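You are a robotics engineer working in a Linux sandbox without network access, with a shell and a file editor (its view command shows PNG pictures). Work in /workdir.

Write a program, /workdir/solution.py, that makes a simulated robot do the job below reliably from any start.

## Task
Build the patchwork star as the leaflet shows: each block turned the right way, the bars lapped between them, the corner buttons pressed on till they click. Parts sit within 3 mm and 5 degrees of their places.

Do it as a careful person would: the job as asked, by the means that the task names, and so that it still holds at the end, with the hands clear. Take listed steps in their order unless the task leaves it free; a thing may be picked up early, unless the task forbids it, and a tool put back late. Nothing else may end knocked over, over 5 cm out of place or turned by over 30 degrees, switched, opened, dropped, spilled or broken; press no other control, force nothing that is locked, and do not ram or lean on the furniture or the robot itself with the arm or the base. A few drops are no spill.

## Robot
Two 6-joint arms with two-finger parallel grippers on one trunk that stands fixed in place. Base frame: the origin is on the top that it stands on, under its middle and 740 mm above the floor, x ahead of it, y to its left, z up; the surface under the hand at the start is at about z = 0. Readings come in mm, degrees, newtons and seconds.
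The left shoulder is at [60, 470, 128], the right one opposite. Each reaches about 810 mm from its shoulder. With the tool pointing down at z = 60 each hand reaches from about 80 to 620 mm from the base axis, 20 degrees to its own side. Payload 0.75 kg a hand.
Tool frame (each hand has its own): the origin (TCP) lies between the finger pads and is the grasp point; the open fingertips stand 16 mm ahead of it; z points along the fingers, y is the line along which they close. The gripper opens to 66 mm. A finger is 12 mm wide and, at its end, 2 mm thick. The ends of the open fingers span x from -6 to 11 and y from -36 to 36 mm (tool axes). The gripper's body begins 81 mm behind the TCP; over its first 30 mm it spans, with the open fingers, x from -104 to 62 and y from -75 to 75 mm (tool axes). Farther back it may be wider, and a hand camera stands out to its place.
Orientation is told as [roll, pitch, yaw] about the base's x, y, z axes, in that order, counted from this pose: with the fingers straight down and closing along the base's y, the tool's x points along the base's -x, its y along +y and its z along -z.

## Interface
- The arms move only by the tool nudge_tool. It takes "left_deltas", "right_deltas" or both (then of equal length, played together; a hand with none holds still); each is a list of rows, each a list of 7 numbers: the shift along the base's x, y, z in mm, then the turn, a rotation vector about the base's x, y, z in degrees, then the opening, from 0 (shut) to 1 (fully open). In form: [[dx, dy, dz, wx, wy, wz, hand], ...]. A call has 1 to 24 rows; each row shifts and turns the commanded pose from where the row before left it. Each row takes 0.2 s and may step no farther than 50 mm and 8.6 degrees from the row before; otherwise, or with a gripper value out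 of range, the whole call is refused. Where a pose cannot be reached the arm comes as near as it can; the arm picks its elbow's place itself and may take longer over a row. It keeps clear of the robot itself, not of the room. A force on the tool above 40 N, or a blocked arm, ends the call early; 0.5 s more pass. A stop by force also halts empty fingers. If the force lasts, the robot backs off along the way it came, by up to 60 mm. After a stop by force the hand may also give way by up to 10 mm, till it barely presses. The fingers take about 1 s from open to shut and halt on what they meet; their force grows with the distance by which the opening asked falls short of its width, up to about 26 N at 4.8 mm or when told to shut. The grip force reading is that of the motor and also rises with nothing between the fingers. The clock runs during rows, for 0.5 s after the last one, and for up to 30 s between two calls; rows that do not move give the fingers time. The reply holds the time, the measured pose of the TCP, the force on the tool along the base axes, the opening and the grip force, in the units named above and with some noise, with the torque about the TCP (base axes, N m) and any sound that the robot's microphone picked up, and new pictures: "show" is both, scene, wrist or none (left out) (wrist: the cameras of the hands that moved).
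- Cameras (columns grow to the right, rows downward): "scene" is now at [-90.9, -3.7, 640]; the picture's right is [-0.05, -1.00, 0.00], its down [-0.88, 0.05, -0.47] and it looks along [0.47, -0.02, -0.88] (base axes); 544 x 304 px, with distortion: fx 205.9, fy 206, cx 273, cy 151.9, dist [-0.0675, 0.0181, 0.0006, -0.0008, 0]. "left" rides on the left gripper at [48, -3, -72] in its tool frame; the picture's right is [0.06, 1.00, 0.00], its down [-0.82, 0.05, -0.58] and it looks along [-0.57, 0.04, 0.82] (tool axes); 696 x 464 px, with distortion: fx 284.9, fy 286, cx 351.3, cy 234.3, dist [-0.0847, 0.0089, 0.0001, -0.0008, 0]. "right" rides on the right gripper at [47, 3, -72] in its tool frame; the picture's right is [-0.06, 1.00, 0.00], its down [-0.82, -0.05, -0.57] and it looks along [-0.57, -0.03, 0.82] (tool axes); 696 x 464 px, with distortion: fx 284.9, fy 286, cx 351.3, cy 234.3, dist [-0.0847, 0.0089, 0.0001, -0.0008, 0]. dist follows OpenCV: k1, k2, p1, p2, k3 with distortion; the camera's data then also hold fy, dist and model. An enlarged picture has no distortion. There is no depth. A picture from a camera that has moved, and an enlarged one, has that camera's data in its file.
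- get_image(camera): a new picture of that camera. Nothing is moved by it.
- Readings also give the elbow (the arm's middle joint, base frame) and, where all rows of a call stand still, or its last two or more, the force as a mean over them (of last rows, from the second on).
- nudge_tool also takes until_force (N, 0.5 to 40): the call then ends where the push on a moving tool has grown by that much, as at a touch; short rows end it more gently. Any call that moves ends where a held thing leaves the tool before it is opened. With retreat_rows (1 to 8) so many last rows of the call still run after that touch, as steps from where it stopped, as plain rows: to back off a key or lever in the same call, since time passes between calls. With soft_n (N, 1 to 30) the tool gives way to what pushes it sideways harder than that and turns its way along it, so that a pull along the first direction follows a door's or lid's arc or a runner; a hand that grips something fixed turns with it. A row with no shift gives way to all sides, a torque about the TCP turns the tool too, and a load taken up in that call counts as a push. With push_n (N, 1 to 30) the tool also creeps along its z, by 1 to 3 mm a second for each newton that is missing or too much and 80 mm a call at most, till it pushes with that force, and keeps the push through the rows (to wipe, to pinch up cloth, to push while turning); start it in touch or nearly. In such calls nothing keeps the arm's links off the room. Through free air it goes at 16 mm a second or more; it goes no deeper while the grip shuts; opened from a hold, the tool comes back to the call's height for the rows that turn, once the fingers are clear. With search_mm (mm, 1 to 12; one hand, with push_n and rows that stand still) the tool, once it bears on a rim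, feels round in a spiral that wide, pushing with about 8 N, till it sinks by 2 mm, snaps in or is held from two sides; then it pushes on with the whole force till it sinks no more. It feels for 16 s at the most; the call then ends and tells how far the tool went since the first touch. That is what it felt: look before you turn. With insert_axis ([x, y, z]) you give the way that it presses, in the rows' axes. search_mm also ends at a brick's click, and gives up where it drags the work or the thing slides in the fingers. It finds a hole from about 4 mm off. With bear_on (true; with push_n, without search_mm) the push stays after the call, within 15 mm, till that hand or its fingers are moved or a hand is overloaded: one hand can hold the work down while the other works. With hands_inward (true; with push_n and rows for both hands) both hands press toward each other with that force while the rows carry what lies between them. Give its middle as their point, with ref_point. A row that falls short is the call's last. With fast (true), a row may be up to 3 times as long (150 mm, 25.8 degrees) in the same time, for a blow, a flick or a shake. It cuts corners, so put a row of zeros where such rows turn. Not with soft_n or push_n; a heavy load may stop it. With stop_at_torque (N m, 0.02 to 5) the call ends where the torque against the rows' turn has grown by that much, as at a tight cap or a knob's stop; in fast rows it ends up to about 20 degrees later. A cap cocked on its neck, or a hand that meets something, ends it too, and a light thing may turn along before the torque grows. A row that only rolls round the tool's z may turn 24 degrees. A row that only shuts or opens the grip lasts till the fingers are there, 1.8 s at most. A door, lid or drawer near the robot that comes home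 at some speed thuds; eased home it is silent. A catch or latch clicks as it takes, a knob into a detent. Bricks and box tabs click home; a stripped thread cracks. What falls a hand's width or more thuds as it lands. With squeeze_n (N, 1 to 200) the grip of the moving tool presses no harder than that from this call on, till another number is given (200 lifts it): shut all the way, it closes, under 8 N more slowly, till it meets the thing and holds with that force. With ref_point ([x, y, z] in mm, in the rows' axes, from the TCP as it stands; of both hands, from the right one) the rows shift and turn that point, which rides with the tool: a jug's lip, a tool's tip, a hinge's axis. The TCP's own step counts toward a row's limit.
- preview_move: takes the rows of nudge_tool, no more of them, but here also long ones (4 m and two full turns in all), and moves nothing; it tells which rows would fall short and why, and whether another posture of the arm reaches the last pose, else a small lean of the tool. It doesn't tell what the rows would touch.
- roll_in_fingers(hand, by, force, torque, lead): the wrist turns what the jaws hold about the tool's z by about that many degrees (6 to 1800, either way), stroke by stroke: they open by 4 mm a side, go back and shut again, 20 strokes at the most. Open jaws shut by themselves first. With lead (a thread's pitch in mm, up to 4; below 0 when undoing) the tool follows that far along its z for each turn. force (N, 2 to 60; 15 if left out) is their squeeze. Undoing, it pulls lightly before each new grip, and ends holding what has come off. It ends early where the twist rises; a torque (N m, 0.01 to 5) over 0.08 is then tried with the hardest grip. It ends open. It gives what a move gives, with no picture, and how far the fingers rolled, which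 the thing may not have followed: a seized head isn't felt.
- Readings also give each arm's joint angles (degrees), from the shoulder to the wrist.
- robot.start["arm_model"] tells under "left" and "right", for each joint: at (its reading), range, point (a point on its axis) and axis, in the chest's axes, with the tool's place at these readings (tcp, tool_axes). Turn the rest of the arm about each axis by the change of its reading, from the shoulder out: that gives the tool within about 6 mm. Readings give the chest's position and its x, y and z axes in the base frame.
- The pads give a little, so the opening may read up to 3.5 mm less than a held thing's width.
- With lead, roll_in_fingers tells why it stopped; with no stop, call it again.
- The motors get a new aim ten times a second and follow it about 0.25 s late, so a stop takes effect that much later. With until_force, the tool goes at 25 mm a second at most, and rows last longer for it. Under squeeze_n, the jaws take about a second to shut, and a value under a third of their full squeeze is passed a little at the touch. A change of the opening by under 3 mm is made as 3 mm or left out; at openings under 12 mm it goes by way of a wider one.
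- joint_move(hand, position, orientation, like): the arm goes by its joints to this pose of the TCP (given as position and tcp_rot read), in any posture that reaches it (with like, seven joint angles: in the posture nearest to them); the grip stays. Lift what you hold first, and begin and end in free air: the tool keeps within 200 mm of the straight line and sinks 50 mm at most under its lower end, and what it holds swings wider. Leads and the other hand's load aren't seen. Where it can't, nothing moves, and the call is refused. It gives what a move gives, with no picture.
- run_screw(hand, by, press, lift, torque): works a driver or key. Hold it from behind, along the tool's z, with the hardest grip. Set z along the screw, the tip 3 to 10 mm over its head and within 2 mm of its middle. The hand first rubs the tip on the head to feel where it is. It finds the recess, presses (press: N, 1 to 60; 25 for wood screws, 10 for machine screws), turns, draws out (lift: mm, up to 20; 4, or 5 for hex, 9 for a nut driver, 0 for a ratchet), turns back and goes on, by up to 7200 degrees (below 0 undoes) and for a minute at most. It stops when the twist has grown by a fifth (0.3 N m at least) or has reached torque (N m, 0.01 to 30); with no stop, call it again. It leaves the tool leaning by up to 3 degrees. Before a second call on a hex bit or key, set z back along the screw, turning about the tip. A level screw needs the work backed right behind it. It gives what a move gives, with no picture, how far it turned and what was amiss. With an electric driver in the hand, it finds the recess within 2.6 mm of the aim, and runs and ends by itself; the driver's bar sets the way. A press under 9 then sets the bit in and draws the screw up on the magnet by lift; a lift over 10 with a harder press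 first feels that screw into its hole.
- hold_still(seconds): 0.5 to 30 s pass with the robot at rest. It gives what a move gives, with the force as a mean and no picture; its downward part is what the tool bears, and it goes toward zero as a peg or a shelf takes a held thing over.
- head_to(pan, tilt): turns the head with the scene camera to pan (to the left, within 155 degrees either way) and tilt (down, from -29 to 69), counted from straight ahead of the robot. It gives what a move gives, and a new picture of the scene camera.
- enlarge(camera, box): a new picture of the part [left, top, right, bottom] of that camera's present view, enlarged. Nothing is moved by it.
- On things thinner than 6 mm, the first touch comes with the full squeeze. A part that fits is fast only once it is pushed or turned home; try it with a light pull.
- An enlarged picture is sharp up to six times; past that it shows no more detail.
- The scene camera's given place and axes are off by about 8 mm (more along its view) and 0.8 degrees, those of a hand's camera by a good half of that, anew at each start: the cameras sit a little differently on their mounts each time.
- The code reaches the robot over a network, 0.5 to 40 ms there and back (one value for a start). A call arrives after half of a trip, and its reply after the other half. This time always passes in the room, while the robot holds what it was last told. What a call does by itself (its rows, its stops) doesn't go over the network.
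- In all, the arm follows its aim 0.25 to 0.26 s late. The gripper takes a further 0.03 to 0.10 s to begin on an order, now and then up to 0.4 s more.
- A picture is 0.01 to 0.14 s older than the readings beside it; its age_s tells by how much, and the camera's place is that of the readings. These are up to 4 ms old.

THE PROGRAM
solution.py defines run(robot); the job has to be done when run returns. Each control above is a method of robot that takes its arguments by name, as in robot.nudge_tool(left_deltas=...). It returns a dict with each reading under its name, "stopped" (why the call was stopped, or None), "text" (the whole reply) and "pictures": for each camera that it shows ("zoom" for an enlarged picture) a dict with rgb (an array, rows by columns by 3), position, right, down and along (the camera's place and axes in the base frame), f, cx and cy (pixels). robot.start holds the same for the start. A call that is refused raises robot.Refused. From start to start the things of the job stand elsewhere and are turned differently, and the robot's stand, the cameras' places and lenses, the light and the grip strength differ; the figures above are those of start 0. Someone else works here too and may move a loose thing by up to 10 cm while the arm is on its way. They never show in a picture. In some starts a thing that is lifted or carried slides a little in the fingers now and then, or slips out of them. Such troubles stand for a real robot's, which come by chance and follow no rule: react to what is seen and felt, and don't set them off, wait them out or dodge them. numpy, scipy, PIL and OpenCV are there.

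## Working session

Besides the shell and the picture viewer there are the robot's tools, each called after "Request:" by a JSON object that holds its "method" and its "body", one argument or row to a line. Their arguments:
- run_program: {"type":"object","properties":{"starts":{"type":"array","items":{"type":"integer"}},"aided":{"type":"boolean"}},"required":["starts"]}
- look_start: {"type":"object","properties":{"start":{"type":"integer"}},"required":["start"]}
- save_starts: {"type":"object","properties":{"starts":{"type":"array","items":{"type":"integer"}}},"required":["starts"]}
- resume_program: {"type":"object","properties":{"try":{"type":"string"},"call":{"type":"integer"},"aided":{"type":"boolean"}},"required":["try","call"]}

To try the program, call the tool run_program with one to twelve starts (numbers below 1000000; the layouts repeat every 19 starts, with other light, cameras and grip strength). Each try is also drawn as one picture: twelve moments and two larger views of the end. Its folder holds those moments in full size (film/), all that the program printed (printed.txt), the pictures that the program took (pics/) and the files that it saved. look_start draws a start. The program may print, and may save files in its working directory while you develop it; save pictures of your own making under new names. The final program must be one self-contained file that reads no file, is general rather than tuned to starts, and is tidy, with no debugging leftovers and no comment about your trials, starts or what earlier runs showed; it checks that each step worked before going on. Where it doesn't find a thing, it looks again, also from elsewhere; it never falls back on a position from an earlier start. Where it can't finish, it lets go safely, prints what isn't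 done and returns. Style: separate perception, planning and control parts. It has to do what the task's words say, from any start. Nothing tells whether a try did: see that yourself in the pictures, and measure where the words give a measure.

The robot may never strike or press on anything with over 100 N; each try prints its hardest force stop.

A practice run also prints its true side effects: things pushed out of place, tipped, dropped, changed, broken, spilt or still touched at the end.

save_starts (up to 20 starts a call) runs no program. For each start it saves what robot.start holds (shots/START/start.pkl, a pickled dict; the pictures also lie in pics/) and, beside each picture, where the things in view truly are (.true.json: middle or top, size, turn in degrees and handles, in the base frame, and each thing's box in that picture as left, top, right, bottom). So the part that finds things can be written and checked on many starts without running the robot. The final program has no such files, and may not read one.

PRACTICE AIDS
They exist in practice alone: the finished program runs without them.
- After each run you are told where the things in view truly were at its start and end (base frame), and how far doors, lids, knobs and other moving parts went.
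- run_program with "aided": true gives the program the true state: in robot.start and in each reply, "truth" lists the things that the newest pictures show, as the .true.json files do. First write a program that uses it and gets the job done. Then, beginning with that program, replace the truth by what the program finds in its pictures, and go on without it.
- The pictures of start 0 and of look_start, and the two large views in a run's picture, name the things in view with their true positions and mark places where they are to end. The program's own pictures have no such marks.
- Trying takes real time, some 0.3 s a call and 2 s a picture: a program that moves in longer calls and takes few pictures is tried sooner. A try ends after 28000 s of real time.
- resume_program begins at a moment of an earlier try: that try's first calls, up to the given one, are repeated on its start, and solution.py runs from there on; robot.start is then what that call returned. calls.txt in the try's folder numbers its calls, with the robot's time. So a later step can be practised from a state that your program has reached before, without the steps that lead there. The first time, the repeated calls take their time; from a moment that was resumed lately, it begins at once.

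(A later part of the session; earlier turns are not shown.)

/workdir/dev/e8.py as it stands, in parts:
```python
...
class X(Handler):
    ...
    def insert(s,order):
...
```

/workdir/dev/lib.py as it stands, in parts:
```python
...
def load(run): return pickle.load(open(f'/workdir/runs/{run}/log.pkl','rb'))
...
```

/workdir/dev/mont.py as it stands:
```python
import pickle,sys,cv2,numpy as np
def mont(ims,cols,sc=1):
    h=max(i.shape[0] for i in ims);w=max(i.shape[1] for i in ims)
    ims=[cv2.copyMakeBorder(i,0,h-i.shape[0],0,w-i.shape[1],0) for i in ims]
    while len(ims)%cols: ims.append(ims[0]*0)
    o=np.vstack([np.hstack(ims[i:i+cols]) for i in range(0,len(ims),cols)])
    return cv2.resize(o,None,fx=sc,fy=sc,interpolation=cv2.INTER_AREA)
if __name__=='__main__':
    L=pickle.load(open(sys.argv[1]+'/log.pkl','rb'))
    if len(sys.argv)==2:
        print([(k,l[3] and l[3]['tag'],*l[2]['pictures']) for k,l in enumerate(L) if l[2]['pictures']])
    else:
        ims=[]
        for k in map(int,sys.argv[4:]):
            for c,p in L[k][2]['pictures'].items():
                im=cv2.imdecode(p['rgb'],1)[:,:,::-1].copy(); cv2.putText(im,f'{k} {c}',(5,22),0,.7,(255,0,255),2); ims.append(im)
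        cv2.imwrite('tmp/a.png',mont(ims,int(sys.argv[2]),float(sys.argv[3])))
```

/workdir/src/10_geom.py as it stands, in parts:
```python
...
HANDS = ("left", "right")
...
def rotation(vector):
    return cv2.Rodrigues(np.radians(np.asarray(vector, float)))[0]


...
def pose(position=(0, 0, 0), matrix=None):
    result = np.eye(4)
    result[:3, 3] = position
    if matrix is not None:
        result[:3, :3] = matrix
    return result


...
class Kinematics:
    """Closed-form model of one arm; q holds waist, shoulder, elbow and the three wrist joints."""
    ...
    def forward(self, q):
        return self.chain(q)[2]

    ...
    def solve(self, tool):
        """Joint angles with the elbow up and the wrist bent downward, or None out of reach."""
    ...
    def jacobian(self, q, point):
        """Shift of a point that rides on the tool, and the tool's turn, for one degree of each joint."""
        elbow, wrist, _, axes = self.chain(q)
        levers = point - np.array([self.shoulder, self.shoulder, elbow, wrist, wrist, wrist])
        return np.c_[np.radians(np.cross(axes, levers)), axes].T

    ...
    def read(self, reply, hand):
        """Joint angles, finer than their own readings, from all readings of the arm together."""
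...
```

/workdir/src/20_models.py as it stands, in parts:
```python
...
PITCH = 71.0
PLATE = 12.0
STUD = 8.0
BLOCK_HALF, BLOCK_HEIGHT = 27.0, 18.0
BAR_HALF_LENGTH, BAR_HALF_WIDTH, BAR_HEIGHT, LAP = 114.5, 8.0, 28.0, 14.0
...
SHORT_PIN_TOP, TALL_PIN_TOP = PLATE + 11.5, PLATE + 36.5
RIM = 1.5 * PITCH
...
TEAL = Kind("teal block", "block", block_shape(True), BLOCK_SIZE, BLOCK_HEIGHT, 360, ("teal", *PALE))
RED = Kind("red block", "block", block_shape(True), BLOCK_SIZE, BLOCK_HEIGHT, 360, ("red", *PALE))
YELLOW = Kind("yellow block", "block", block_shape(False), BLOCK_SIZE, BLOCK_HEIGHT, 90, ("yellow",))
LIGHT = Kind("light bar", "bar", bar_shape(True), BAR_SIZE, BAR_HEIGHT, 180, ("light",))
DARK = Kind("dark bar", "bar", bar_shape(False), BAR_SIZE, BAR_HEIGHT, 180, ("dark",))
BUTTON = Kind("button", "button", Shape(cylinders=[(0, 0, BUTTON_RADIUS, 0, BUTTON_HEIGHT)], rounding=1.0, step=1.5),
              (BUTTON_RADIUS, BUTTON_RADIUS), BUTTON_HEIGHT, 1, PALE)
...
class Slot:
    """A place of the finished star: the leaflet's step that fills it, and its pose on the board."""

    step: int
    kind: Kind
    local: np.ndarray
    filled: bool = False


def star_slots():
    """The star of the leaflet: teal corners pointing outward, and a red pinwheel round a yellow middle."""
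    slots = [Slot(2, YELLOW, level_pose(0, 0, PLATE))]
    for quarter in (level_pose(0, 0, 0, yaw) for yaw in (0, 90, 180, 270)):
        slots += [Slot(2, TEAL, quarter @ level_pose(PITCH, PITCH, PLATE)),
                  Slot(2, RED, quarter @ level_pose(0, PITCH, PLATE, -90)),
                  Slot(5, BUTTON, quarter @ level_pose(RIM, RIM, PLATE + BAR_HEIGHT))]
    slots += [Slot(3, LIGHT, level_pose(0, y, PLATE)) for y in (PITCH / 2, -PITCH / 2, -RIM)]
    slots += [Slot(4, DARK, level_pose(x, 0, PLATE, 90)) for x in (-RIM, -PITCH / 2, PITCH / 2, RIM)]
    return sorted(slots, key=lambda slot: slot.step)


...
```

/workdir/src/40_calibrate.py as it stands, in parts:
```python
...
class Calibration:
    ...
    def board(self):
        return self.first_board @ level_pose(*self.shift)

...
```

```bash
cd /workdir && cat > tmp/an11.py <<'E'
import sys; sys.path.insert(0,'dev')
from lib import *
for run in ('011_start5','011_start12','011_start0'):
  L=load(run)
  for h in HANDS:
    K=Kinematics(L[0][2],h); C=K.forward(K.read(L[0][2],h)); rows=[]
    for k,(name,kw,r,x) in enumerate(L):
        if name!='nudge_tool' or h+'_deltas' not in kw: continue
        for d in kw[h+'_deltas']: C=pose(C[:3,3]+d[:3],rotation(d[3:6])@C[:3,:3])
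        if 'push_n' in kw or r['stopped']: break
        q=K.read(r,h); qc=K.solve(C)
        if qc is None: continue
        T=K.forward(q); J=K.jacobian(q,T[:3,3]); J=np.vstack([np.degrees(J[:3])/1000,J[3:]])
        tau=J.T@np.r_[r[h+'_force'],r[h+'_moment']]
        rows.append(np.r_[k,qc-q,tau,K.load(q)])
    R=np.array(rows)
    if len(R)<20: continue
    print(run,h,len(R))
    for j in range(6):
        A=np.c_[R[:,1+j],np.ones(len(R)),R[:,13+j]]; c=np.linalg.lstsq(A,R[:,7+j],rcond=None)[0]
        print('  j',j,'K/deg %.3f const %.2f load %.3f'%tuple(c),'res %.3f'%np.std(A@c-R[:,7+j]),'tau sd %.3f'%np.std(R[:,7+j]),'lead sd %.2f'%np.std(R[:,1+j]))
E
python3 tmp/an11.py; python3 - <<'E'
import pickle
L=pickle.load(open('/workdir/runs/011_start5/log.pkl','rb'))
print('\n'.join(l[:200] for l in L[138][2]['text'].split('\n')))
print([k for k in L[138][2]])
print('\n'.join(l[:200] for l in L[143][2]['text'].split('\n')))
E
```

```text
011_start5 left 78
  j 0 K/deg 0.058 const -0.04 load 0.000 res 0.224 tau sd 0.225 lead sd 0.32
  j 1 K/deg -0.330 const 0.19 load -0.047 res 0.576 tau sd 0.626 lead sd 0.74
  j 2 K/deg -0.225 const -2.44 load 0.606 res 0.596 tau sd 0.636 lead sd 0.76
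  j 3 K/deg -0.023 const -0.00 load -0.057 res 0.110 tau sd 0.114 lead sd 1.35
  j 4 K/deg -0.084 const -0.04 load -0.025 res 0.314 tau sd 0.319 lead sd 0.66
  j 5 K/deg 0.005 const 0.00 load 0.025 res 0.023 tau sd 0.024 lead sd 1.32
011_start12 left 35
  j 0 K/deg -0.003 const -0.00 load 0.000 res 0.285 tau sd 0.285 lead sd 0.52
  j 1 K/deg -0.097 const 0.05 load 0.002 res 0.331 tau sd 0.347 lead sd 1.06
  j 2 K/deg -0.135 const -0.94 load 0.287 res 0.541 tau sd 0.568 lead sd 1.06
  j 3 K/deg -0.004 const -0.01 load 0.270 res 0.091 tau sd 0.105 lead sd 1.99
  j 4 K/deg 0.038 const 0.15 load -0.130 res 0.358 tau sd 0.363 lead sd 1.36
  j 5 K/deg -0.002 const 0.00 load 0.182 res 0.022 tau sd 0.023 lead sd 2.06
011_start12 right 42
  j 0 K/deg -0.275 const -0.08 load 0.000 res 0.310 tau sd 0.317 lead sd 0.25
  j 1 K/deg -0.198 const 0.18 load -0.036 res 0.512 tau sd 0.547 lead sd 1.02
  j 2 K/deg -0.093 const -2.49 load 0.603 res 0.667 tau sd 0.681 lead sd 1.23
  j 3 K/deg -0.007 const 0.04 load 0.065 res 0.116 tau sd 0.118 lead sd 1.40
  j 4 K/deg -0.029 const -0.01 load -0.261 res 0.442 tau sd 0.444 lead sd 1.29
  j 5 K/deg -0.002 const 0.00 load -0.124 res 0.023 tau sd 0.023 lead sd 1.43
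011_start0 left 32
  j 0 K/deg -0.003 const 0.05 load 0.000 res 0.282 tau sd 0.282 lead sd 0.47
  j 1 K/deg -0.190 const -0.27 load 0.015 res 0.502 tau sd 0.530 lead sd 0.83
  j 2 K/deg -0.159 const -0.42 load 0.135 res 0.651 tau sd 0.670 lead sd 0.93
  j 3 K/deg -0.001 const -0.01 load 0.171 res 0.113 tau sd 0.118 lead sd 2.02
  j 4 K/deg 0.069 const 0.30 load -1.109 res 0.375 tau sd 0.416 lead sd 1.17
  j 5 K/deg 0.001 const 0.00 load -0.058 res 0.022 tau sd 0.022 lead sd 2.16
clock: 226.8
left_position: [394.9, 128.9, 33.6]
left_tcp_rot: [-0.5, 11.7, 179.8]
left_force: [-5.6, 4.3, 1.1]
left_moment: [-0.01, 0.05, 0.01]
left_finger_gap: 53.3
left_grasp_force: 30.3
left_joint angles: [49.4, 26.4, 0.0, 91.6, -11.2, 55.1, -125.0]
left_elbow: [181.9, 328.1, 369.9]
right_position: [280.6, -470.7, 266.2]
right_tcp_rot: [-0.1, -1.3, -0.3]
right_force: [-0.3, -1.0, -0.3]
right_moment: [-0.04, 0.01, 0.02]
right_finger_gap: 66.0
right_grasp_force: 0.1
right_joint angles: [-0.1, -26.5, 0.0, 108.3, -0.1, 97.0, 0.2]
right_elbow: [-20.9, -470.3, 423.3]
left joints allow a turn about the tool's z of: [50.0, -300.0]
chest position: [-0.1, -0.1, 127.9]
chest axes: [[1.0, 0.0, 0.0], [0.0, 1.0, 0.0], [0.0, 0.0, 1.0]]
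head pan, tilt: [0.0, 55.0]
['stopped', 'text', 'clock', 'left_position', 'left_tcp_rot', 'left_force', 'left_moment', 'left_finger_gap', 'left_grasp_force', 'left_joint angles', 'left_elbow', 'right_position', 'right_tcp_rot', 'right_force', 'right_moment', 'right_finger_gap', 'right_grasp_force', 'right_joint angles', 'right_elbow', "left joints allow a turn about the tool's z of", 'chest position', 'chest axes', 'head pan, tilt', 'truth', 'pictures']
clock: 230.4
left_position: [396.8, 127.3, 27.9]
left_tcp_rot: [-0.1, 11.9, 179.9]
left_force: [-4.1, 2.8, 5.2]
left_mean force: [-4.37, 4.3, 5.19]
left_moment: [0.15, 0.17, 0.07]
left_finger_gap: 53.3
left_grasp_force: 29.7
left_joint angles: [49.3, 27.1, 0.0, 91.6, -11.3, 54.0, -124.7]
left_elbow: [183.8, 326.1, 367.9]
right_position: [280.6, -470.7, 266.2]
right_tcp_rot: [-0.1, -1.3, -0.3]
right_force: [-0.1, 0.4, -0.5]
right_mean force: [-0.27, 0.22, -0.05]
right_moment: [-0.02, -0.01, 0.01]
right_finger_gap: 66.0
right_grasp_force: 0.0
right_joint angles: [-0.1, -26.5, 0.0, 108.3, -0.1, 97.0, 0.2]
right_elbow: [-20.9, -470.3, 423.3]
left joints allow a turn about the tool's z of: [50.0, -300.0]
chest position: [-0.1, -0.1, 127.9]
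chest axes: [[1.0, 0.0, 0.0], [0.0, 1.0, 0.0], [0.0, 0.0, 1.0]]
head pan, tilt: [0.0, 55.0]
```

```bash
cd /workdir && cat > tmp/an12.py <<'E'
import sys; sys.path.insert(0,'dev')
from lib import *
L=load(sys.argv[1]); h=sys.argv[2]
K=Kinematics(L[0][2],h); C=K.forward(K.read(L[0][2],h))
for k,(name,kw,r,x) in enumerate(L):
    if name!='nudge_tool' or h+'_deltas' not in kw: continue
    for d in kw[h+'_deltas']: C=pose(C[:3,3]+d[:3],rotation(d[3:6])@C[:3,:3])
    q=K.read(r,h); qc=K.solve(C); T=K.forward(q)
    if int(sys.argv[3])<=k<=int(sys.argv[4]):
      print(k,len(kw[h+'_deltas']),'lead',qc-q,'cart',C[:3,3]-T[:3,3],'F',np.array(r[h+'_force']),np.array(r[h+'_moment']),'push' in str(kw),[l for l in r['text'].split('\n') if not l.startswith(('left_','right_','chest','head','truth','clock','left j','right j'))] if 0 else '')
E
python3 tmp/an12.py 011_start5 left 0 112 | cut -c1-170
```

```text
1 9 lead [ 0.21 -0.14  0.33 -0.73 -0.19  0.01] cart [-0.58  1.73 -1.18] F [ 1.5 -0.4  1.1] [-0.04  0.05  0.01] False 
8 14 lead [ 0.33  0.53 -0.85 -0.66 -0.44  0.09] cart [ 3.59 -4.15  0.27] F [-1.6  1.1  0.1] [ 0.04  0.03 -0.01] False 
9 1 lead [ 0.23 -0.41 -0.38 -0.8  -0.14  0.48] cart [ 2.22 -0.94  5.22] F [ 0.5 -0.7 -0.9] [-0.01 -0.01 -0.03] False 
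10 21 lead [-0.04 -1.28  1.39  0.52 -2.79 -0.58] cart [ 1.01 -0.35  4.08] F [ 1.3 -1.5  0.5] [ 0.06  0.03 -0.03] False 
11 1 lead [ 0.09 -0.38  0.79  0.47 -2.18 -0.32] cart [ 1.78 -2.16  1.2 ] F [ 0.   0.  -0.4] [0.   0.07 0.  ] False 
12 10 lead [ 0.12 -1.62  2.44 -0.21 -2.06  1.11] cart [ 0.94 -0.06  2.74] F [-1.4  4.7 -1.4] [-0.07  0.01 -0.01] False 
13 1 lead [ 0.01 -2.68  3.56 -0.02 -2.85  1.2 ] cart [1.44 1.2  6.48] F [ 0.7 -1.2  1.3] [0.07 0.02 0.05] False 
14 10 lead [ 0.38 -0.55  1.47 -4.17 -1.47  4.35] cart [0.09 0.17 0.03] F [ 0.4 -1.3 -0.3] [0.03 0.01 0.06] False 
15 1 lead [ 0.31  0.2   0.69 -3.61 -1.28  3.66] cart [ 1.6  -2.52  0.15] F [-1.3  0.7  0.7] [-0.03  0.05  0.01] False 
16 24 lead [ 0.01  0.8  -0.91  0.04 -0.42  0.44] cart [ 4.04 -4.61  1.55] F [-1.4  1.4  0. ] [ 0.04  0.01 -0.03] False 
17 24 lead [-0.49  0.61 -0.21  4.97 -0.97 -4.83] cart [ 5.48 -3.43  2.  ] F [-1.9  2.2 -0.5] [ 0.04  0.05 -0.04] False 
18 2 lead [-0.57  0.55 -0.18  5.1  -0.9  -5.  ] cart [ 5.73 -2.82  2.23] F [-1.4  0.3 -0.8] [ 0.02  0.06 -0.08] False 
19 1 lead [-0.38 -0.11  0.33  3.83 -0.69 -3.91] cart [ 2.14 -0.92  2.39] F [ 2.  -0.3  0.2] [ 0.02  0.03 -0.07] False 
20 13 lead [-0.57  0.23 -0.55  1.03 -0.6  -1.34] cart [ 2.54 -3.12  1.92] F [-1.   3.3  0. ] [-0.1  -0.01  0.01] False 
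21 1 lead [-0.64 -0.62  0.07  1.06 -1.01 -0.89] cart [ 1.64 -1.02  4.26] F [ 0.2 -0.5 -0.5] [-0.03 -0.05 -0.02] False 
22 14 lead [-0.09 -0.39  0.54  1.26 -1.1  -0.65] cart [ 0.83 -3.2   2.51] F [-3.2  0.9 -1.1] [ 0.03 -0.08  0.  ] False 
23 1 lead [-0.15 -1.23  0.98  1.19 -1.33 -0.96] cart [-0.43 -1.96  6.7 ] F [ 1.5 -0.7 -0.6] [ 0.01  0.04 -0.01] False 
24 22 lead [ 0.7  -0.54  0.58 -0.32 -0.28  0.62] cart [-1.93 -1.53 -0.94] F [1.2 0.9 1.2] [-0.01 -0.09  0.02] False 
52 7 lead [ 0.38  0.77 -0.53 -0.12 -0.75  0.54] cart [ 4.5  -2.81 -2.29] F [-1.6  0.4 -0.3] [ 0.06  0.06 -0.03] False 
53 1 lead [ 0.51 -0.01 -0.19 -0.46 -0.37  0.44] cart [ 1.89 -1.5   0.43] F [ 0.   0.1 -0.7] [-0.01 -0.07  0.02] False 
54 4 lead [ 0.2   1.19  0.02 -0.33 -0.93  0.58] cart [ 1.11 -0.21 -6.52] F [ 0.1 -0.5  1.3] [ 0.03  0.1  -0.03] False 
55 3 lead [ 0.34  1.17 -0.24 -0.19 -0.48  0.56] cart [ 0.65 -1.22 -5.25] F [0.3 0.2 0.2] [ 0.03  0.09 -0.03] False 
56 2 lead [ 0.32  0.98 -0.27 -0.22 -0.41  0.51] cart [ 1.07 -1.18 -4.16] F [0.3 0.  6.1] [ 0.01 -0.04  0.02] False 
57 6 lead [ 0.43 -0.   -0.97 -0.33  0.1   0.74] cart [ 4.71 -2.42  3.87] F [-0.1  1.1 -1.8] [ 0.03 -0.09  0.  ] False 
58 1 lead [ 0.34  0.65 -0.45 -0.33 -0.29  0.57] cart [ 2.87 -1.4  -1.62] F [ 1.4 -0.5  0. ] [ 0.05  0.07 -0.01] False 
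59 14 lead [ 0.31  0.51 -1.08 -0.87 -0.28  0.13] cart [ 4.98 -4.58  1.27] F [-1.7  2.1 -0.9] [0.05 0.11 0.  ] False 
60 1 lead [ 0.18 -0.29 -0.46 -0.71 -0.53  0.49] cart [ 3.9  -2.82  3.82] F [-0.5  0.9 -0.3] [-0.01  0.04  0.02] False 
61 2 lead [ 0.44  0.3   0.23 -1.17 -0.88  1.14] cart [ 1.79 -0.91 -2.95] F [ 0.3 -0.2  0.5] [0.06 0.08 0.01] False 
62 2 lead [ 0.22  0.4  -0.03 -0.89 -0.56  0.86] cart [ 2.22 -0.61 -2.49] F [ 1.6 -0.9  0.9] [0.05 0.08 0.  ] False 
63 1 lead [ 0.21 -0.46 -0.52 -0.8  -0.41  0.71] cart [ 4.41 -3.5   5.29] F [-0.2  0.4 -2.2] [-0.08 -0.05 -0.01] False 
64 1 lead [ 0.24  0.48 -0.81 -0.68 -0.61  0.11] cart [ 4.53 -4.72 -0.16] F [-1.4  1.9  0.2] [0.13 0.03 0.01] False 
65 4 lead [ 0.33  0.69 -0.01 -1.   -0.65  0.45] cart [ 1.69 -0.65 -4.61] F [-0.1 -1.   2.9] [0.04 0.12 0.02] False 
66 1 lead [ 0.33  0.64  0.06 -1.   -0.66  0.59] cart [ 1.45 -0.43 -4.53] F [ 0.5 -0.1  0.8] [0.07 0.06 0.01] False 
67 1 lead [ 0.31  0.65  0.08 -0.94 -0.7   0.6 ] cart [ 1.42 -0.42 -4.66] F [-0.4 -0.2  6. ] [-0.08  0.21  0.03] False 
68 1 lead [ 0.31  0.64  0.06 -0.94 -0.7   0.6 ] cart [ 1.42 -0.51 -4.58] F [-0.2 -0.7  7.2] [-0.13  0.22  0.03] False 
69 1 lead [ 0.21 -0.39 -0.36 -0.87 -0.35  0.49] cart [ 3.86 -2.53  4.15] F [ 0.5 -1.4  2. ] [-0.04  0.11  0.01] False 
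70 2 lead [ 0.26 -0.32 -0.41 -0.88 -0.31  0.52] cart [ 3.68 -2.81  3.93] F [-0.1 -0.6 -0.9] [-0.08  0.02  0.01] False 
71 5 lead [ 0.31 -1.28 -0.23 -0.84 -0.63  0.57] cart [ 3.34 -2.87  9.59] F [ 0.2 -0.6 -1.3] [-0.05 -0.08  0.01] False 
72 1 lead [ 0.23 -0.43  0.1  -0.82 -0.7   0.65] cart [ 2.4  -1.1   2.43] F [ 1.4 -2.1  0.5] [0.05 0.07 0.01] False 
73 8 lead [ 0.5  -1.29  0.87 -1.1  -1.31  1.08] cart [ 0.96 -0.25  4.23] F [ 2.5 -2.4 -0.5] [0.03 0.07 0.08] False 
74 1 lead [ 0.56 -0.4   0.3  -0.88 -1.01  1.18] cart [ 2.23 -1.74  1.33] F [-0.2  0.4  0.1] [ 0.01 -0.06 -0.03] False 
75 4 lead [ 0.6   0.35  0.46 -1.15 -1.2   1.3 ] cart [ 1.13 -1.23 -3.79] F [-0.5 -1.   1.3] [0.02 0.1  0.06] False 
76 1 lead [ 0.48 -1.06 -0.42 -1.02 -0.62  1.07] cart [ 6.49 -2.59  8.62] F [ 0.3  0.  -1. ] [-0.01 -0.02 -0.01] False 
77 3 lead [ 0.86  0.83 -0.13 -1.54 -0.82  1.59] cart [ 2.65 -2.34 -4.08] F [0.2 0.9 0.9] [0.01 0.1  0.04] False 
78 1 lead [ 0.61  0.3  -0.3  -1.31 -1.02  1.1 ] cart [ 5.37 -2.59 -0.38] F [-1.8  0.6 -0.1] [-0.08 -0.06  0.05] False 
79 2 lead [ 0.56  0.3  -0.3  -1.13 -0.99  1.03] cart [ 5.06 -2.72 -0.49] F [ 0.  -0.4  2.8] [0.11 0.12 0.02] False 
80 6 lead [ 0.5  -1.09 -0.24 -0.76 -0.91  0.68] cart [ 4.9  -2.84  8.  ] F [ 0.2  0.9 -1.9] [-0.03 -0.05 -0.04] False 
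81 1 lead [ 0.6  -0.2   0.18 -1.06 -1.05  1.1 ] cart [ 3.04 -1.78  0.76] F [ 0.8 -0.7 -0.6] [ 0.01 -0.02  0.  ] False 
82 15 lead [ 0.01  0.7  -1.21  0.33 -0.05 -0.02] cart [ 2.97 -5.01  0.17] F [-0.7  1.8  0.5] [ 0.05  0.05 -0.01] False 
83 1 lead [-0.12 -0.07 -0.86  0.08  0.36 -0.36] cart [ 2.53 -1.82  4.63] F [-0.4  0.  -0.9] [-0.03 -0.03  0.03] False 
84 2 lead [ 0.09  0.84 -0.77  0.32  0.39 -0.14] cart [-0.07 -2.59 -2.68] F [ 0.7  0.8 -0.1] [ 0.06  0.01 -0.01] False 
85 1 lead [ 0.18 -0.21 -0.92  0.05  0.25  0.37] cart [ 1.51 -3.98  5.75] F [-1.9  1.  -1.2] [-0.06 -0.05  0.02] False 
86 1 lead [-0.03 -1.05 -0.16  0.19 -0.08 -0.28] cart [ 1.12 -1.9   8.71] F [ 2.9 -2.5 -0.2] [ 0.11  0.03 -0.05] False 
87 2 lead [-0.2   0.73 -0.57  0.07  0.01 -0.67] cart [ 2.44 -0.7  -3.13] F [ 0.5 -0.9  0.5] [0.07 0.07 0.  ] False 
88 1 lead [-0.05 -0.08 -1.    0.09  0.33 -0.32] cart [ 3.08 -3.3   5.05] F [-0.5  0.1 -0.2] [-0.06 -0.03  0.04] False 
89 1 lead [ 0.08 -0.1  -0.28  0.13 -0.   -0.47] cart [ 0.39 -1.96  2.  ] F [ 2.2 -1.7  0.2] [ 0.03  0.09 -0.01] False 
90 3 lead [-0.03  0.87 -0.76  0.    0.52 -0.16] cart [ 0.87 -0.78 -3.12] F [ 1.2 -2.   2.1] [-0.01  0.08  0.05] False 
91 1 lead [-0.1   0.89 -0.7   0.14  0.42 -0.27] cart [ 0.96 -0.7  -3.56] F [ 1.4 -0.8  1.4] [0.05 0.07 0.04] False 
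92 1 lead [-0.09  0.88 -0.72  0.15  0.44 -0.27] cart [ 0.96 -0.8  -3.39] F [ 0.8 -1.8  0.9] [0.06 0.09 0.03] False 
93 1 lead [-0.12 -0.07 -0.93  0.11  0.4  -0.28] cart [ 3.13 -2.69  4.67] F [ 1.7 -2.8 -0.2] [ 0.03  0.08 -0.01] False 
94 2 lead [-0.07 -0.04 -1.05  0.09  0.45 -0.29] cart [ 3.18 -3.23  4.98] F [ 1.3 -0.8 -0.3] [0.   0.03 0.01] False 
95 5 lead [-0.01 -0.89 -1.14  0.26  0.51  0.22] cart [ 2.25 -3.64 12.3 ] F [ 0.7  0.  -1.9] [-0.06 -0.05  0.01] False 
96 1 lead [-0.01 -0.05 -0.63  0.12  0.15 -0.09] cart [ 1.56 -2.12  3.32] F [ 0.6 -1.2 -0.2] [0.   0.03 0.03] False 
97 17 lead [-0.28 -1.22  0.34  0.83 -0.72 -0.47] cart [ 1.69 -0.63  8.17] F [ 4.2 -0.6  0.1] [-0.03  0.07 -0.03] False 
98 1 lead [-0.18 -0.23 -0.19  1.06 -0.36 -0.87] cart [ 2.33 -2.4   3.53] F [ 0.6  0.6 -0.4] [0.01 0.1  0.  ] False 
99 4 lead [-0.21  0.62  0.09  1.56 -0.81 -1.63] cart [ 1.34 -2.93 -4.02] F [ 0.5 -0.3  0.9] [ 0.03  0.08 -0.04] False 
100 3 lead [-0.39  0.55  0.14  1.55 -1.01 -1.5 ] cart [ 2.28 -1.37 -3.71] F [ 1.2 -0.1  0.6] [ 0.04  0.06 -0.03] False 
101 2 lead [-0.27  0.54 -0.21  1.19 -0.5  -1.  ] cart [ 2.38 -1.55 -2.37] F [-1.   0.4  4.3] [0.05 0.   0.02] False 
102 6 lead [-0.27 -1.06 -0.63  0.86 -0.17 -0.56] cart [ 4.56 -1.77 12.03] F [-0.3  0.7 -0.4] [-0.02 -0.06  0.05] False 
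103 1 lead [-0.23 -0.25 -0.12  1.12 -0.46 -0.86] cart [ 2.41 -2.19  3.43] F [0.3 0.2 0.6] [ 0.03  0.1  -0.02] False 
104 24 lead [ 0.5   0.57 -0.87 -0.99 -0.47  0.18] cart [ 4.4  -3.84 -0.5 ] F [-1.8  1.6  0. ] [0.04 0.06 0.01] False 
105 8 lead [ 0.44 -0.03 -0.01 -1.03 -1.24  0.6 ] cart [ 3.45 -3.31  0.26] F [-1.8  1.3 -0.3] [-0.01  0.06  0.01] False 
106 1 lead [ 0.31 -0.73  0.27 -0.85 -0.92  0.79] cart [ 2.17 -1.48  4.42] F [ 1.2 -0.7 -1. ] [ 0.03  0.03 -0.01] False 
107 2 lead [ 0.44  0.34  0.28 -1.23 -1.1   1.28] cart [ 2.18 -1.2  -3.74] F [0.2 0.1 0.8] [0.03 0.06 0.04] False 
108 2 lead [ 0.6   0.23 -0.03 -1.31 -0.78  1.16] cart [ 1.99 -2.46 -1.36] F [ 1.  -0.9  0.1] [0.05 0.06 0.04] False 
109 1 lead [ 0.34 -0.57 -0.56 -1.   -0.48  0.87] cart [ 4.78 -3.71  7.08] F [-1.   1.3 -2. ] [-0.08 -0.04 -0.01] False 
110 1 lead [ 0.22  0.47 -0.8  -0.63 -0.57  0.48] cart [ 4.59 -3.93 -0.12] F [-2.2  1.6  1. ] [0.03 0.01 0.02] False 
111 1 lead [ 0.61  0.37  0.18 -0.89 -0.79  0.71] cart [-0.14 -2.51 -3.58] F [0.6 0.5 3.7] [ 0.15  0.03 -0.02] False 
112 2 lead [ 0.58 -0.46 -0.   -0.68 -0.18 -0.06] cart [-0.18 -2.91  3.74] F [3.5 0.1 9.1] [ 0.15  0.25 -0.12] True 
```

```bash
cd /workdir && python3 tmp/an12.py 011_start5 left 112 170 | cut -c1-170; grep -n "^1[3-4][0-9]" runs/011_start5/dbg.txt | cut -c1-150
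```

```text
112 2 lead [ 0.58 -0.46 -0.   -0.68 -0.18 -0.06] cart [-0.18 -2.91  3.74] F [3.5 0.1 9.1] [ 0.15  0.25 -0.12] True 
113 1 lead [ 0.59 -0.44 -0.02 -0.72 -0.17 -0.2 ] cart [-0.1  -2.89  3.71] F [ 3.  -1.   9.1] [ 0.17  0.27 -0.07] False 
114 1 lead [ 0.47 -1.44 -0.83 -0.62  0.63 -0.41] cart [ 2.74 -4.57 15.08] F [ 3.4 -1.5 -2.1] [-0.05 -0.13 -0.05] False 
115 2 lead [ 0.47 -1.43 -0.82 -0.58  0.71 -0.32] cart [ 2.43 -4.46 15.01] F [ 0.   0.  -0.1] [-0.07 -0.01 -0.03] False 
116 5 lead [ 0.12 -1.58 -1.35 -0.92  0.61 -0.78] cart [ 5.26 -1.9  18.89] F [ 0.4 -0.2 -1.4] [-0.01 -0.11 -0.01] False 
117 1 lead [ 0.16 -0.87 -0.88 -0.89  0.7  -0.63] cart [ 3.05 -0.34 11.4 ] F [ 2.2 -1.7  0.1] [-0.01 -0.02 -0.03] False 
118 12 lead [ 0.09 -0.43 -0.92 -0.23  0.87 -0.18] cart [ 1.81 -1.79  6.16] F [ 1.6 -1.5  0.5] [ 0.07  0.02 -0.02] False 
119 1 lead [-0.18  0.3  -1.41 -0.3   1.24 -0.56] cart [ 3.74 -1.9   4.96] F [-0.6 -0.2 -0.5] [-0.1  -0.09  0.01] False 
120 4 lead [-0.38  0.79 -0.98 -0.36  0.72 -0.61] cart [ 3.96 -0.55  0.1 ] F [0.  0.5 1. ] [0.05 0.02 0.  ] False 
121 1 lead [-0.44 -0.43 -1.41 -0.46  0.56 -1.35] cart [ 7.71 -3.99  7.25] F [-0.1 -0.7 -0.9] [0.03 0.06 0.04] False 
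122 1 lead [-0.44  0.94 -0.89 -0.16  0.77 -1.05] cart [ 3.12 -0.09 -0.78] F [-0.1  0.2  0.6] [ 0.1   0.07 -0.05] False 
123 1 lead [-0.32 -0.35 -1.69 -0.4   1.37 -0.52] cart [ 6.37 -3.8   8.36] F [ 0.2 -0.6 -2.1] [-0.04 -0.08 -0.02] False 
124 3 lead [-0.34  0.7  -0.87 -0.36  0.95 -0.75] cart [2.83 0.29 0.1 ] F [ 0.2 -0.2  1.3] [ 0.07  0.04 -0.02] False 
125 1 lead [-0.5  -0.68 -1.34 -0.15  1.12 -0.55] cart [ 6.26 -3.61  8.25] F [-0.4 -0.1 -1.5] [-0.04 -0.06 -0.02] False 
126 1 lead [-0.58  0.71 -0.96 -0.44  1.1  -1.15] cart [3.96 0.97 0.44] F [-1.4 -0.1  1.9] [ 0.03  0.07 -0.01] False 
127 2 lead [-0.41  0.55 -1.   -0.51  1.1  -0.74] cart [3.85 0.21 1.25] F [0.  0.1 2.5] [-0.04 -0.13 -0.02] False 
128 6 lead [-0.57 -0.32 -1.59 -0.14  1.53 -1.23] cart [ 5.08 -1.59  8.76] F [-0.1 -0.2 -1.9] [-0.05 -0.07  0.  ] False 
129 1 lead [-0.4   0.46 -1.16 -0.26  1.2  -1.29] cart [ 3.59 -0.33  3.21] F [ 0.2 -0.1 -0.2] [-0.03 -0.01  0.02] False 
130 24 lead [-0.38 -0.61 -0.42 -0.25 -1.12 -0.92] cart [ 6.72 -2.44  7.72] F [-1.2  2.6 -0.3] [0.06 0.02 0.  ] False 
131 3 lead [-0.22 -0.66 -0.1  -0.27 -1.66 -0.89] cart [ 6.01 -3.47  7.06] F [-1.4  1.3 -0.5] [0.06 0.06 0.  ] False 
132 1 lead [-0.17 -1.63  0.52 -0.36 -1.51 -0.78] cart [ 3.88 -1.3  11.73] F [ 0.2 -0.7 -1.2] [-0.1  -0.04  0.01] False 
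133 2 lead [-0.17 -0.59  0.49 -0.63 -1.72 -0.48] cart [ 4.56 -1.25  3.38] F [ 1.  -0.5 -0.5] [0.1  0.06 0.02] False 
134 1 lead [-0.43 -0.62 -0.43 -0.2  -1.04 -0.97] cart [ 7.1  -2.28  8.11] F [-1.8  2.8 -0.1] [ 0.01 -0.04  0.  ] False 
135 2 lead [-0.25 -0.69  0.69 -0.42 -1.71 -0.83] cart [ 3.84 -0.48  3.12] F [0.4 0.3 0.3] [0.04 0.07 0.  ] False 
136 1 lead [-0.28 -1.5   0.13 -0.29 -1.5  -1.01] cart [ 6.15 -3.2  12.74] F [-0.1  0.9 -1.1] [-0.07 -0.03  0.  ] False 
137 1 lead [-0.25 -0.59  0.29 -0.09 -1.02 -1.2 ] cart [ 3.17 -0.66  3.92] F [-0.4 -0.7  1.2] [ 0.1   0.01 -0.03] False 
138 3 lead [-0.22 -0.7  -0.36 -0.64 -1.46 -0.8 ] cart [ 7.71 -4.25  8.72] F [-5.6  4.3  1.1] [-0.01  0.05  0.01] False 
139 1 lead [-0.27 -0.5   0.01 -0.74 -2.07 -0.78] cart [ 7.79 -3.71  5.4 ] F [-4.3  5.7  5.3] [0.13 0.13 0.05] False 
140 1 lead [-0.19 -0.42  0.09 -0.86 -2.14 -0.68] cart [ 7.26 -3.77  4.4 ] F [-4.8  5.8  4.9] [0.12 0.15 0.08] False 
141 1 lead [-0.19 -0.39  0.26 -0.86 -2.06 -0.57] cart [ 6.48 -2.74  3.32] F [-4.7  3.5  4.6] [0.14 0.16 0.04] False 
142 1 lead [-0.17 -0.41  0.34 -0.83 -2.06 -0.57] cart [ 5.94 -2.63  3.06] F [-5.3  3.5  6.1] [0.15 0.18 0.03] False 
143 1 lead [-0.16 -0.41  0.3  -0.85 -1.97 -0.57] cart [ 5.93 -2.58  3.26] F [-4.1  2.8  5.2] [0.15 0.17 0.07] False 
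144 1 lead [-0.26 -1.49  0.06 -0.3  -1.29 -0.93] cart [ 6.1  -3.23 13.01] F [-1.2  0.5 -0.9] [-0.09 -0.02 -0.04] False 
145 2 lead [-0.16 -1.46  0.05 -0.49 -1.3  -0.77] cart [ 5.92 -3.58 12.91] F [-1.   0.2 -0.9] [ 0.02  0.02 -0.02] False 
146 5 lead [-0.27 -2.33 -0.17 -0.03 -1.03 -1.24] cart [ 5.13 -2.69 21.14] F [ 1.2  0.6 -1.3] [-0.06 -0.03 -0.04] False 
147 1 lead [-0.28 -1.45  0.23 -0.24 -1.28 -1.05] cart [ 4.67 -1.2  11.68] F [ 0.7  0.2 -0.1] [-0.05  0.01  0.  ] False 
148 24 lead [-0.23 -0.76 -1.2  -0.33  0.94 -0.47] cart [ 4.42  0.55 10.36] F [ 2.4 -2.1  0.2] [ 0.09  0.04 -0.02] False 
149 6 lead [-0.19 -0.58 -1.42 -0.14  1.36 -0.48] cart [ 3.74 -0.01 10.39] F [ 2.6 -0.7 -0.3] [ 0.05  0.05 -0.03] False 
150 1 lead [-0.18  0.22 -1.9  -0.39  1.62 -1.02] cart [5.26 0.12 7.5 ] F [-0.3  0.  -0.6] [-0.05 -0.06  0.04] False 
151 4 lead [-0.27  0.55 -1.18 -0.41  1.05 -0.42] cart [3.91 1.39 1.63] F [-0.2  0.4  1.4] [-0.01  0.12 -0.01] False 
152 3 lead [-0.06  0.6  -1.23 -0.43  0.94 -0.67] cart [ 3.89 -0.03  1.16] F [ 0.8 -0.2  1.1] [ 0.05  0.11 -0.06] False 
153 2 lead [-0.07  0.59 -1.28 -0.43  1.08 -0.67] cart [3.81 0.06 1.55] F [ 1.2 -0.3  9.4] [ 0.2   0.12 -0.05] False 
154 6 lead [-0.05 -0.83 -1.76 -0.36  1.29 -0.61] cart [ 5.42 -0.95 13.32] F [ 0.2 -1.1 -2.3] [ 0.01 -0.09 -0.03] False 
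155 1 lead [-0.06  0.04 -1.42 -0.35  1.03 -0.74] cart [ 4.35 -0.39  6.3 ] F [-0.7  0.9 -0.9] [0.01 0.02 0.03] False 
156 16 lead [-0.49 -0.52 -0.49  0.95 -0.53 -1.67] cart [ 4.16 -3.14  7.95] F [-1.4  2.4 -0.3] [0.06 0.07 0.  ] False 
157 1 lead [-0.69 -1.19 -0.17  1.18 -0.18 -1.99] cart [ 3.52 -0.78 11.85] F [-1.   1.1 -1.2] [-0.08 -0.01 -0.02] False 
158 2 lead [-0.42 -0.11 -0.18  0.84 -0.36 -1.62] cart [ 2.5  -1.51  2.44] F [-0.4 -0.9  0.1] [ 0.03  0.08 -0.01] False 
159 1 lead [-0.69 -0.22 -0.96  1.22  0.07 -2.04] cart [ 5.13 -3.26  7.64] F [-0.5  2.6 -0.2] [-0.07 -0.03  0.  ] False 
160 2 lead [-0.93 -0.14 -0.16  1.64 -0.39 -2.5 ] cart [ 4.6  -0.62  2.88] F [ 1.1 -0.6  2.3] [0.08 0.04 0.  ] False 
161 1 lead [-0.72 -1.02 -0.62  1.36 -0.05 -2.01] cart [ 5.11 -3.2  12.55] F [ 0.2 -0.8 -1. ] [0.05 0.01 0.02] False 
162 1 lead [-0.46 -0.21 -0.52  0.97 -0.05 -1.86] cart [ 3.19 -2.42  4.91] F [-1.2  1.9 -0.5] [-0.04 -0.01  0.02] False 
163 3 lead [-0.66 -0.27  0.06  1.06 -0.11 -1.89] cart [2.71 0.73 2.49] F [ 0.8 -1.   1. ] [0.06 0.05 0.02] False 
164 1 lead [-0.68 -0.12  0.02  1.08 -0.1  -1.84] cart [2.82 0.82 1.4 ] F [ 0.7 -1.9  2.4] [ 0.03  0.03 -0.03] False 
165 1 lead [-0.67 -0.04  0.08  1.1  -0.24 -1.94] cart [2.75 0.75 0.53] F [-0.4 -0.5  4.5] [-0.11 -0.08  0.  ] False 
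166 1 lead [-0.68  0.07  0.19  1.13 -0.46 -1.94] cart [ 2.77  0.84 -0.87] F [-0.5  0.7  5.6] [-0.09 -0.05  0.03] False 
167 1 lead [-0.68  0.19  0.26  1.16 -0.56 -1.89] cart [ 2.57  1.05 -2.22] F [-1.1  2.3  8.8] [-0.11 -0.15 -0.04] False 
168 1 lead [-0.67  0.18  0.25  1.12 -0.46 -1.81] cart [ 2.38  1.24 -2.13] F [-1.7  1.9  8.5] [-0.18 -0.17 -0.03] False 
169 1 lead [-0.72 -1.04 -0.48  1.34 -0.17 -2.18] cart [ 5.22 -3.13 12.07] F [ 0.1 -0.2 -0.8] [-0.02 -0.05 -0.01] False 
170 2 lead [-0.73 -1.04 -0.48  1.33 -0.11 -2.19] cart [ 5.21 -2.93 12.01] F [ 0.5 -1.6 -0.1] [ 0.04  0.04 -0.04] False 
61:132 held 0.94 [-0.09 -0.01  0.17  0.04 -0.11  0.23]
62:132 board 0.94 507 [-1.62 -2.59  0.11  0.19 -0.04  0.83]
63:132   look [ 0.8   3.13 59.15 -0.11 -0.07 -0.9 ]
64:136 held 0.97 [ 0.04 -0.17 -0.11 -0.12 -0.01 -0.14]
65:136 board 0.89 518 [-1.39 -2.37  0.3   0.14 -0.05  0.85]
66:136   look [-0.93  0.04 13.64  0.04  0.18  0.19]
67:138   tap [ 0.51  0.03  9.07  0.2  -0.31 -0.13] [ 0.36  0.1   5.23 -0.12  0.03 -0.06] [-5.6  4.3  1.1]
68:138   home [ 0.36  0.1   5.23 -0.12  0.03 -0.06] [-5.6  4.3  1.1] []
69:139   home [ 0.88  0.04  3.55 -0.14  0.04  0.04] [-4.3  5.7  5.3] []
70:140   home [ 0.83  0.57  2.04 -0.15 -0.08  0.1 ] [-4.8  5.8  4.9] []
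71:141   home [ 1.9   1.41  1.1   0.03 -0.25 -0.02] [-4.7  3.5  4.6] []
72:142   home [ 2.01  1.97 -0.13  0.09 -0.28 -0.01] [-5.3  3.5  6.1] []
73:143 held 0.95 [ 0.    0.06  0.05  0.26  0.05 -0.04]
74:143 board 0.85 496 [ 0.1  -0.5   0.35  0.17 -0.07  0.78]
75:143   seated [ 0.56  0.21 -0.31  0.34 -0.25  0.02]
76:147 RESULT yellow block [0. 0.] t2+ z-0.1
77:147 MOVE left teal block [ 71. -71.] lean 12.0 reach 491.29
```

```bash
cd /workdir && python3 - <<'E'
import re
p='src/20_models.py'; s=open(p).read()
s=s.replace('''    """A place of the finished star: the leaflet's step that fills it, and its pose on the board."""

    step: int
    kind: Kind
    local: np.ndarray
''','''    """A place of the finished star: the leaflet's step that fills it, and its pose on the board.

    entry is how far over its seat the part first meets the stud, pins or blocks that guide it.
    """

    step: int
    kind: Kind
    local: np.ndarray
    entry: float
''')
old=s[s.index('    slots = [Slot(2, YELLOW'):s.index('    return sorted(slots, key')]
new='''    pin = TALL_PIN_TOP - PLATE
    slots = [Slot(2, YELLOW, level_pose(0, 0, PLATE), STUD), Slot(3, LIGHT, level_pose(0, -RIM, PLATE), pin)]
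    for quarter in (level_pose(0, 0, 0, yaw) for yaw in (0, 90, 180, 270)):
        slots += [Slot(2, TEAL, quarter @ level_pose(PITCH, PITCH, PLATE), STUD),
                  Slot(2, RED, quarter @ level_pose(0, PITCH, PLATE, -90), STUD),
                  Slot(5, BUTTON, quarter @ level_pose(RIM, RIM, PLATE + BAR_HEIGHT), pin - BAR_HEIGHT)]
    for side in (-1, 1):
        slots += [Slot(3, LIGHT, level_pose(0, side * PITCH / 2, PLATE), BLOCK_HEIGHT),
                  Slot(4, DARK, level_pose(side * PITCH / 2, 0, PLATE, 90), BLOCK_HEIGHT),
                  Slot(4, DARK, level_pose(side * RIM, 0, PLATE, 90), pin - LAP)]
'''
s=s.replace(old,new); open(p,'w').write(s)
E
python3 dev/mont.py runs/011_start5 | cut -c1-900; python3 dev/mont.py runs/011_start5 3 .75 53 60 63 68 72 147
```

```text
[(0, None, 'scene', 'right', 'left'), (3, None, 'scene'), (4, None, 'zoom'), (5, None, 'zoom'), (6, None, 'zoom'), (7, None, 'zoom'), (9, None, 'left'), (11, None, 'left'), (13, None, 'left'), (15, None, 'left'), (19, None, 'left'), (21, None, 'left'), (23, None, 'left'), (26, None, 'right'), (29, None, 'right'), (31, None, 'right'), (33, None, 'right'), (35, None, 'right'), (38, None, 'right'), (40, None, 'right'), (42, None, 'scene'), (43, None, 'zoom'), (44, None, 'zoom'), (45, None, 'zoom'), (46, None, 'zoom'), (47, None, 'scene'), (48, None, 'zoom'), (49, None, 'zoom'), (50, None, 'zoom'), (51, None, 'zoom'), (53, None, 'left'), (58, None, 'left'), (60, None, 'left'), (63, None, 'left'), (68, None, 'left'), (72, None, 'left'), (74, None, 'left'), (81, None, 'left'), (83, None, 'left'), (88, None, 'left'), (92, None, 'left'), (96, None, 'left'), (98, None, 'left'), (103, None, 'left'
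```

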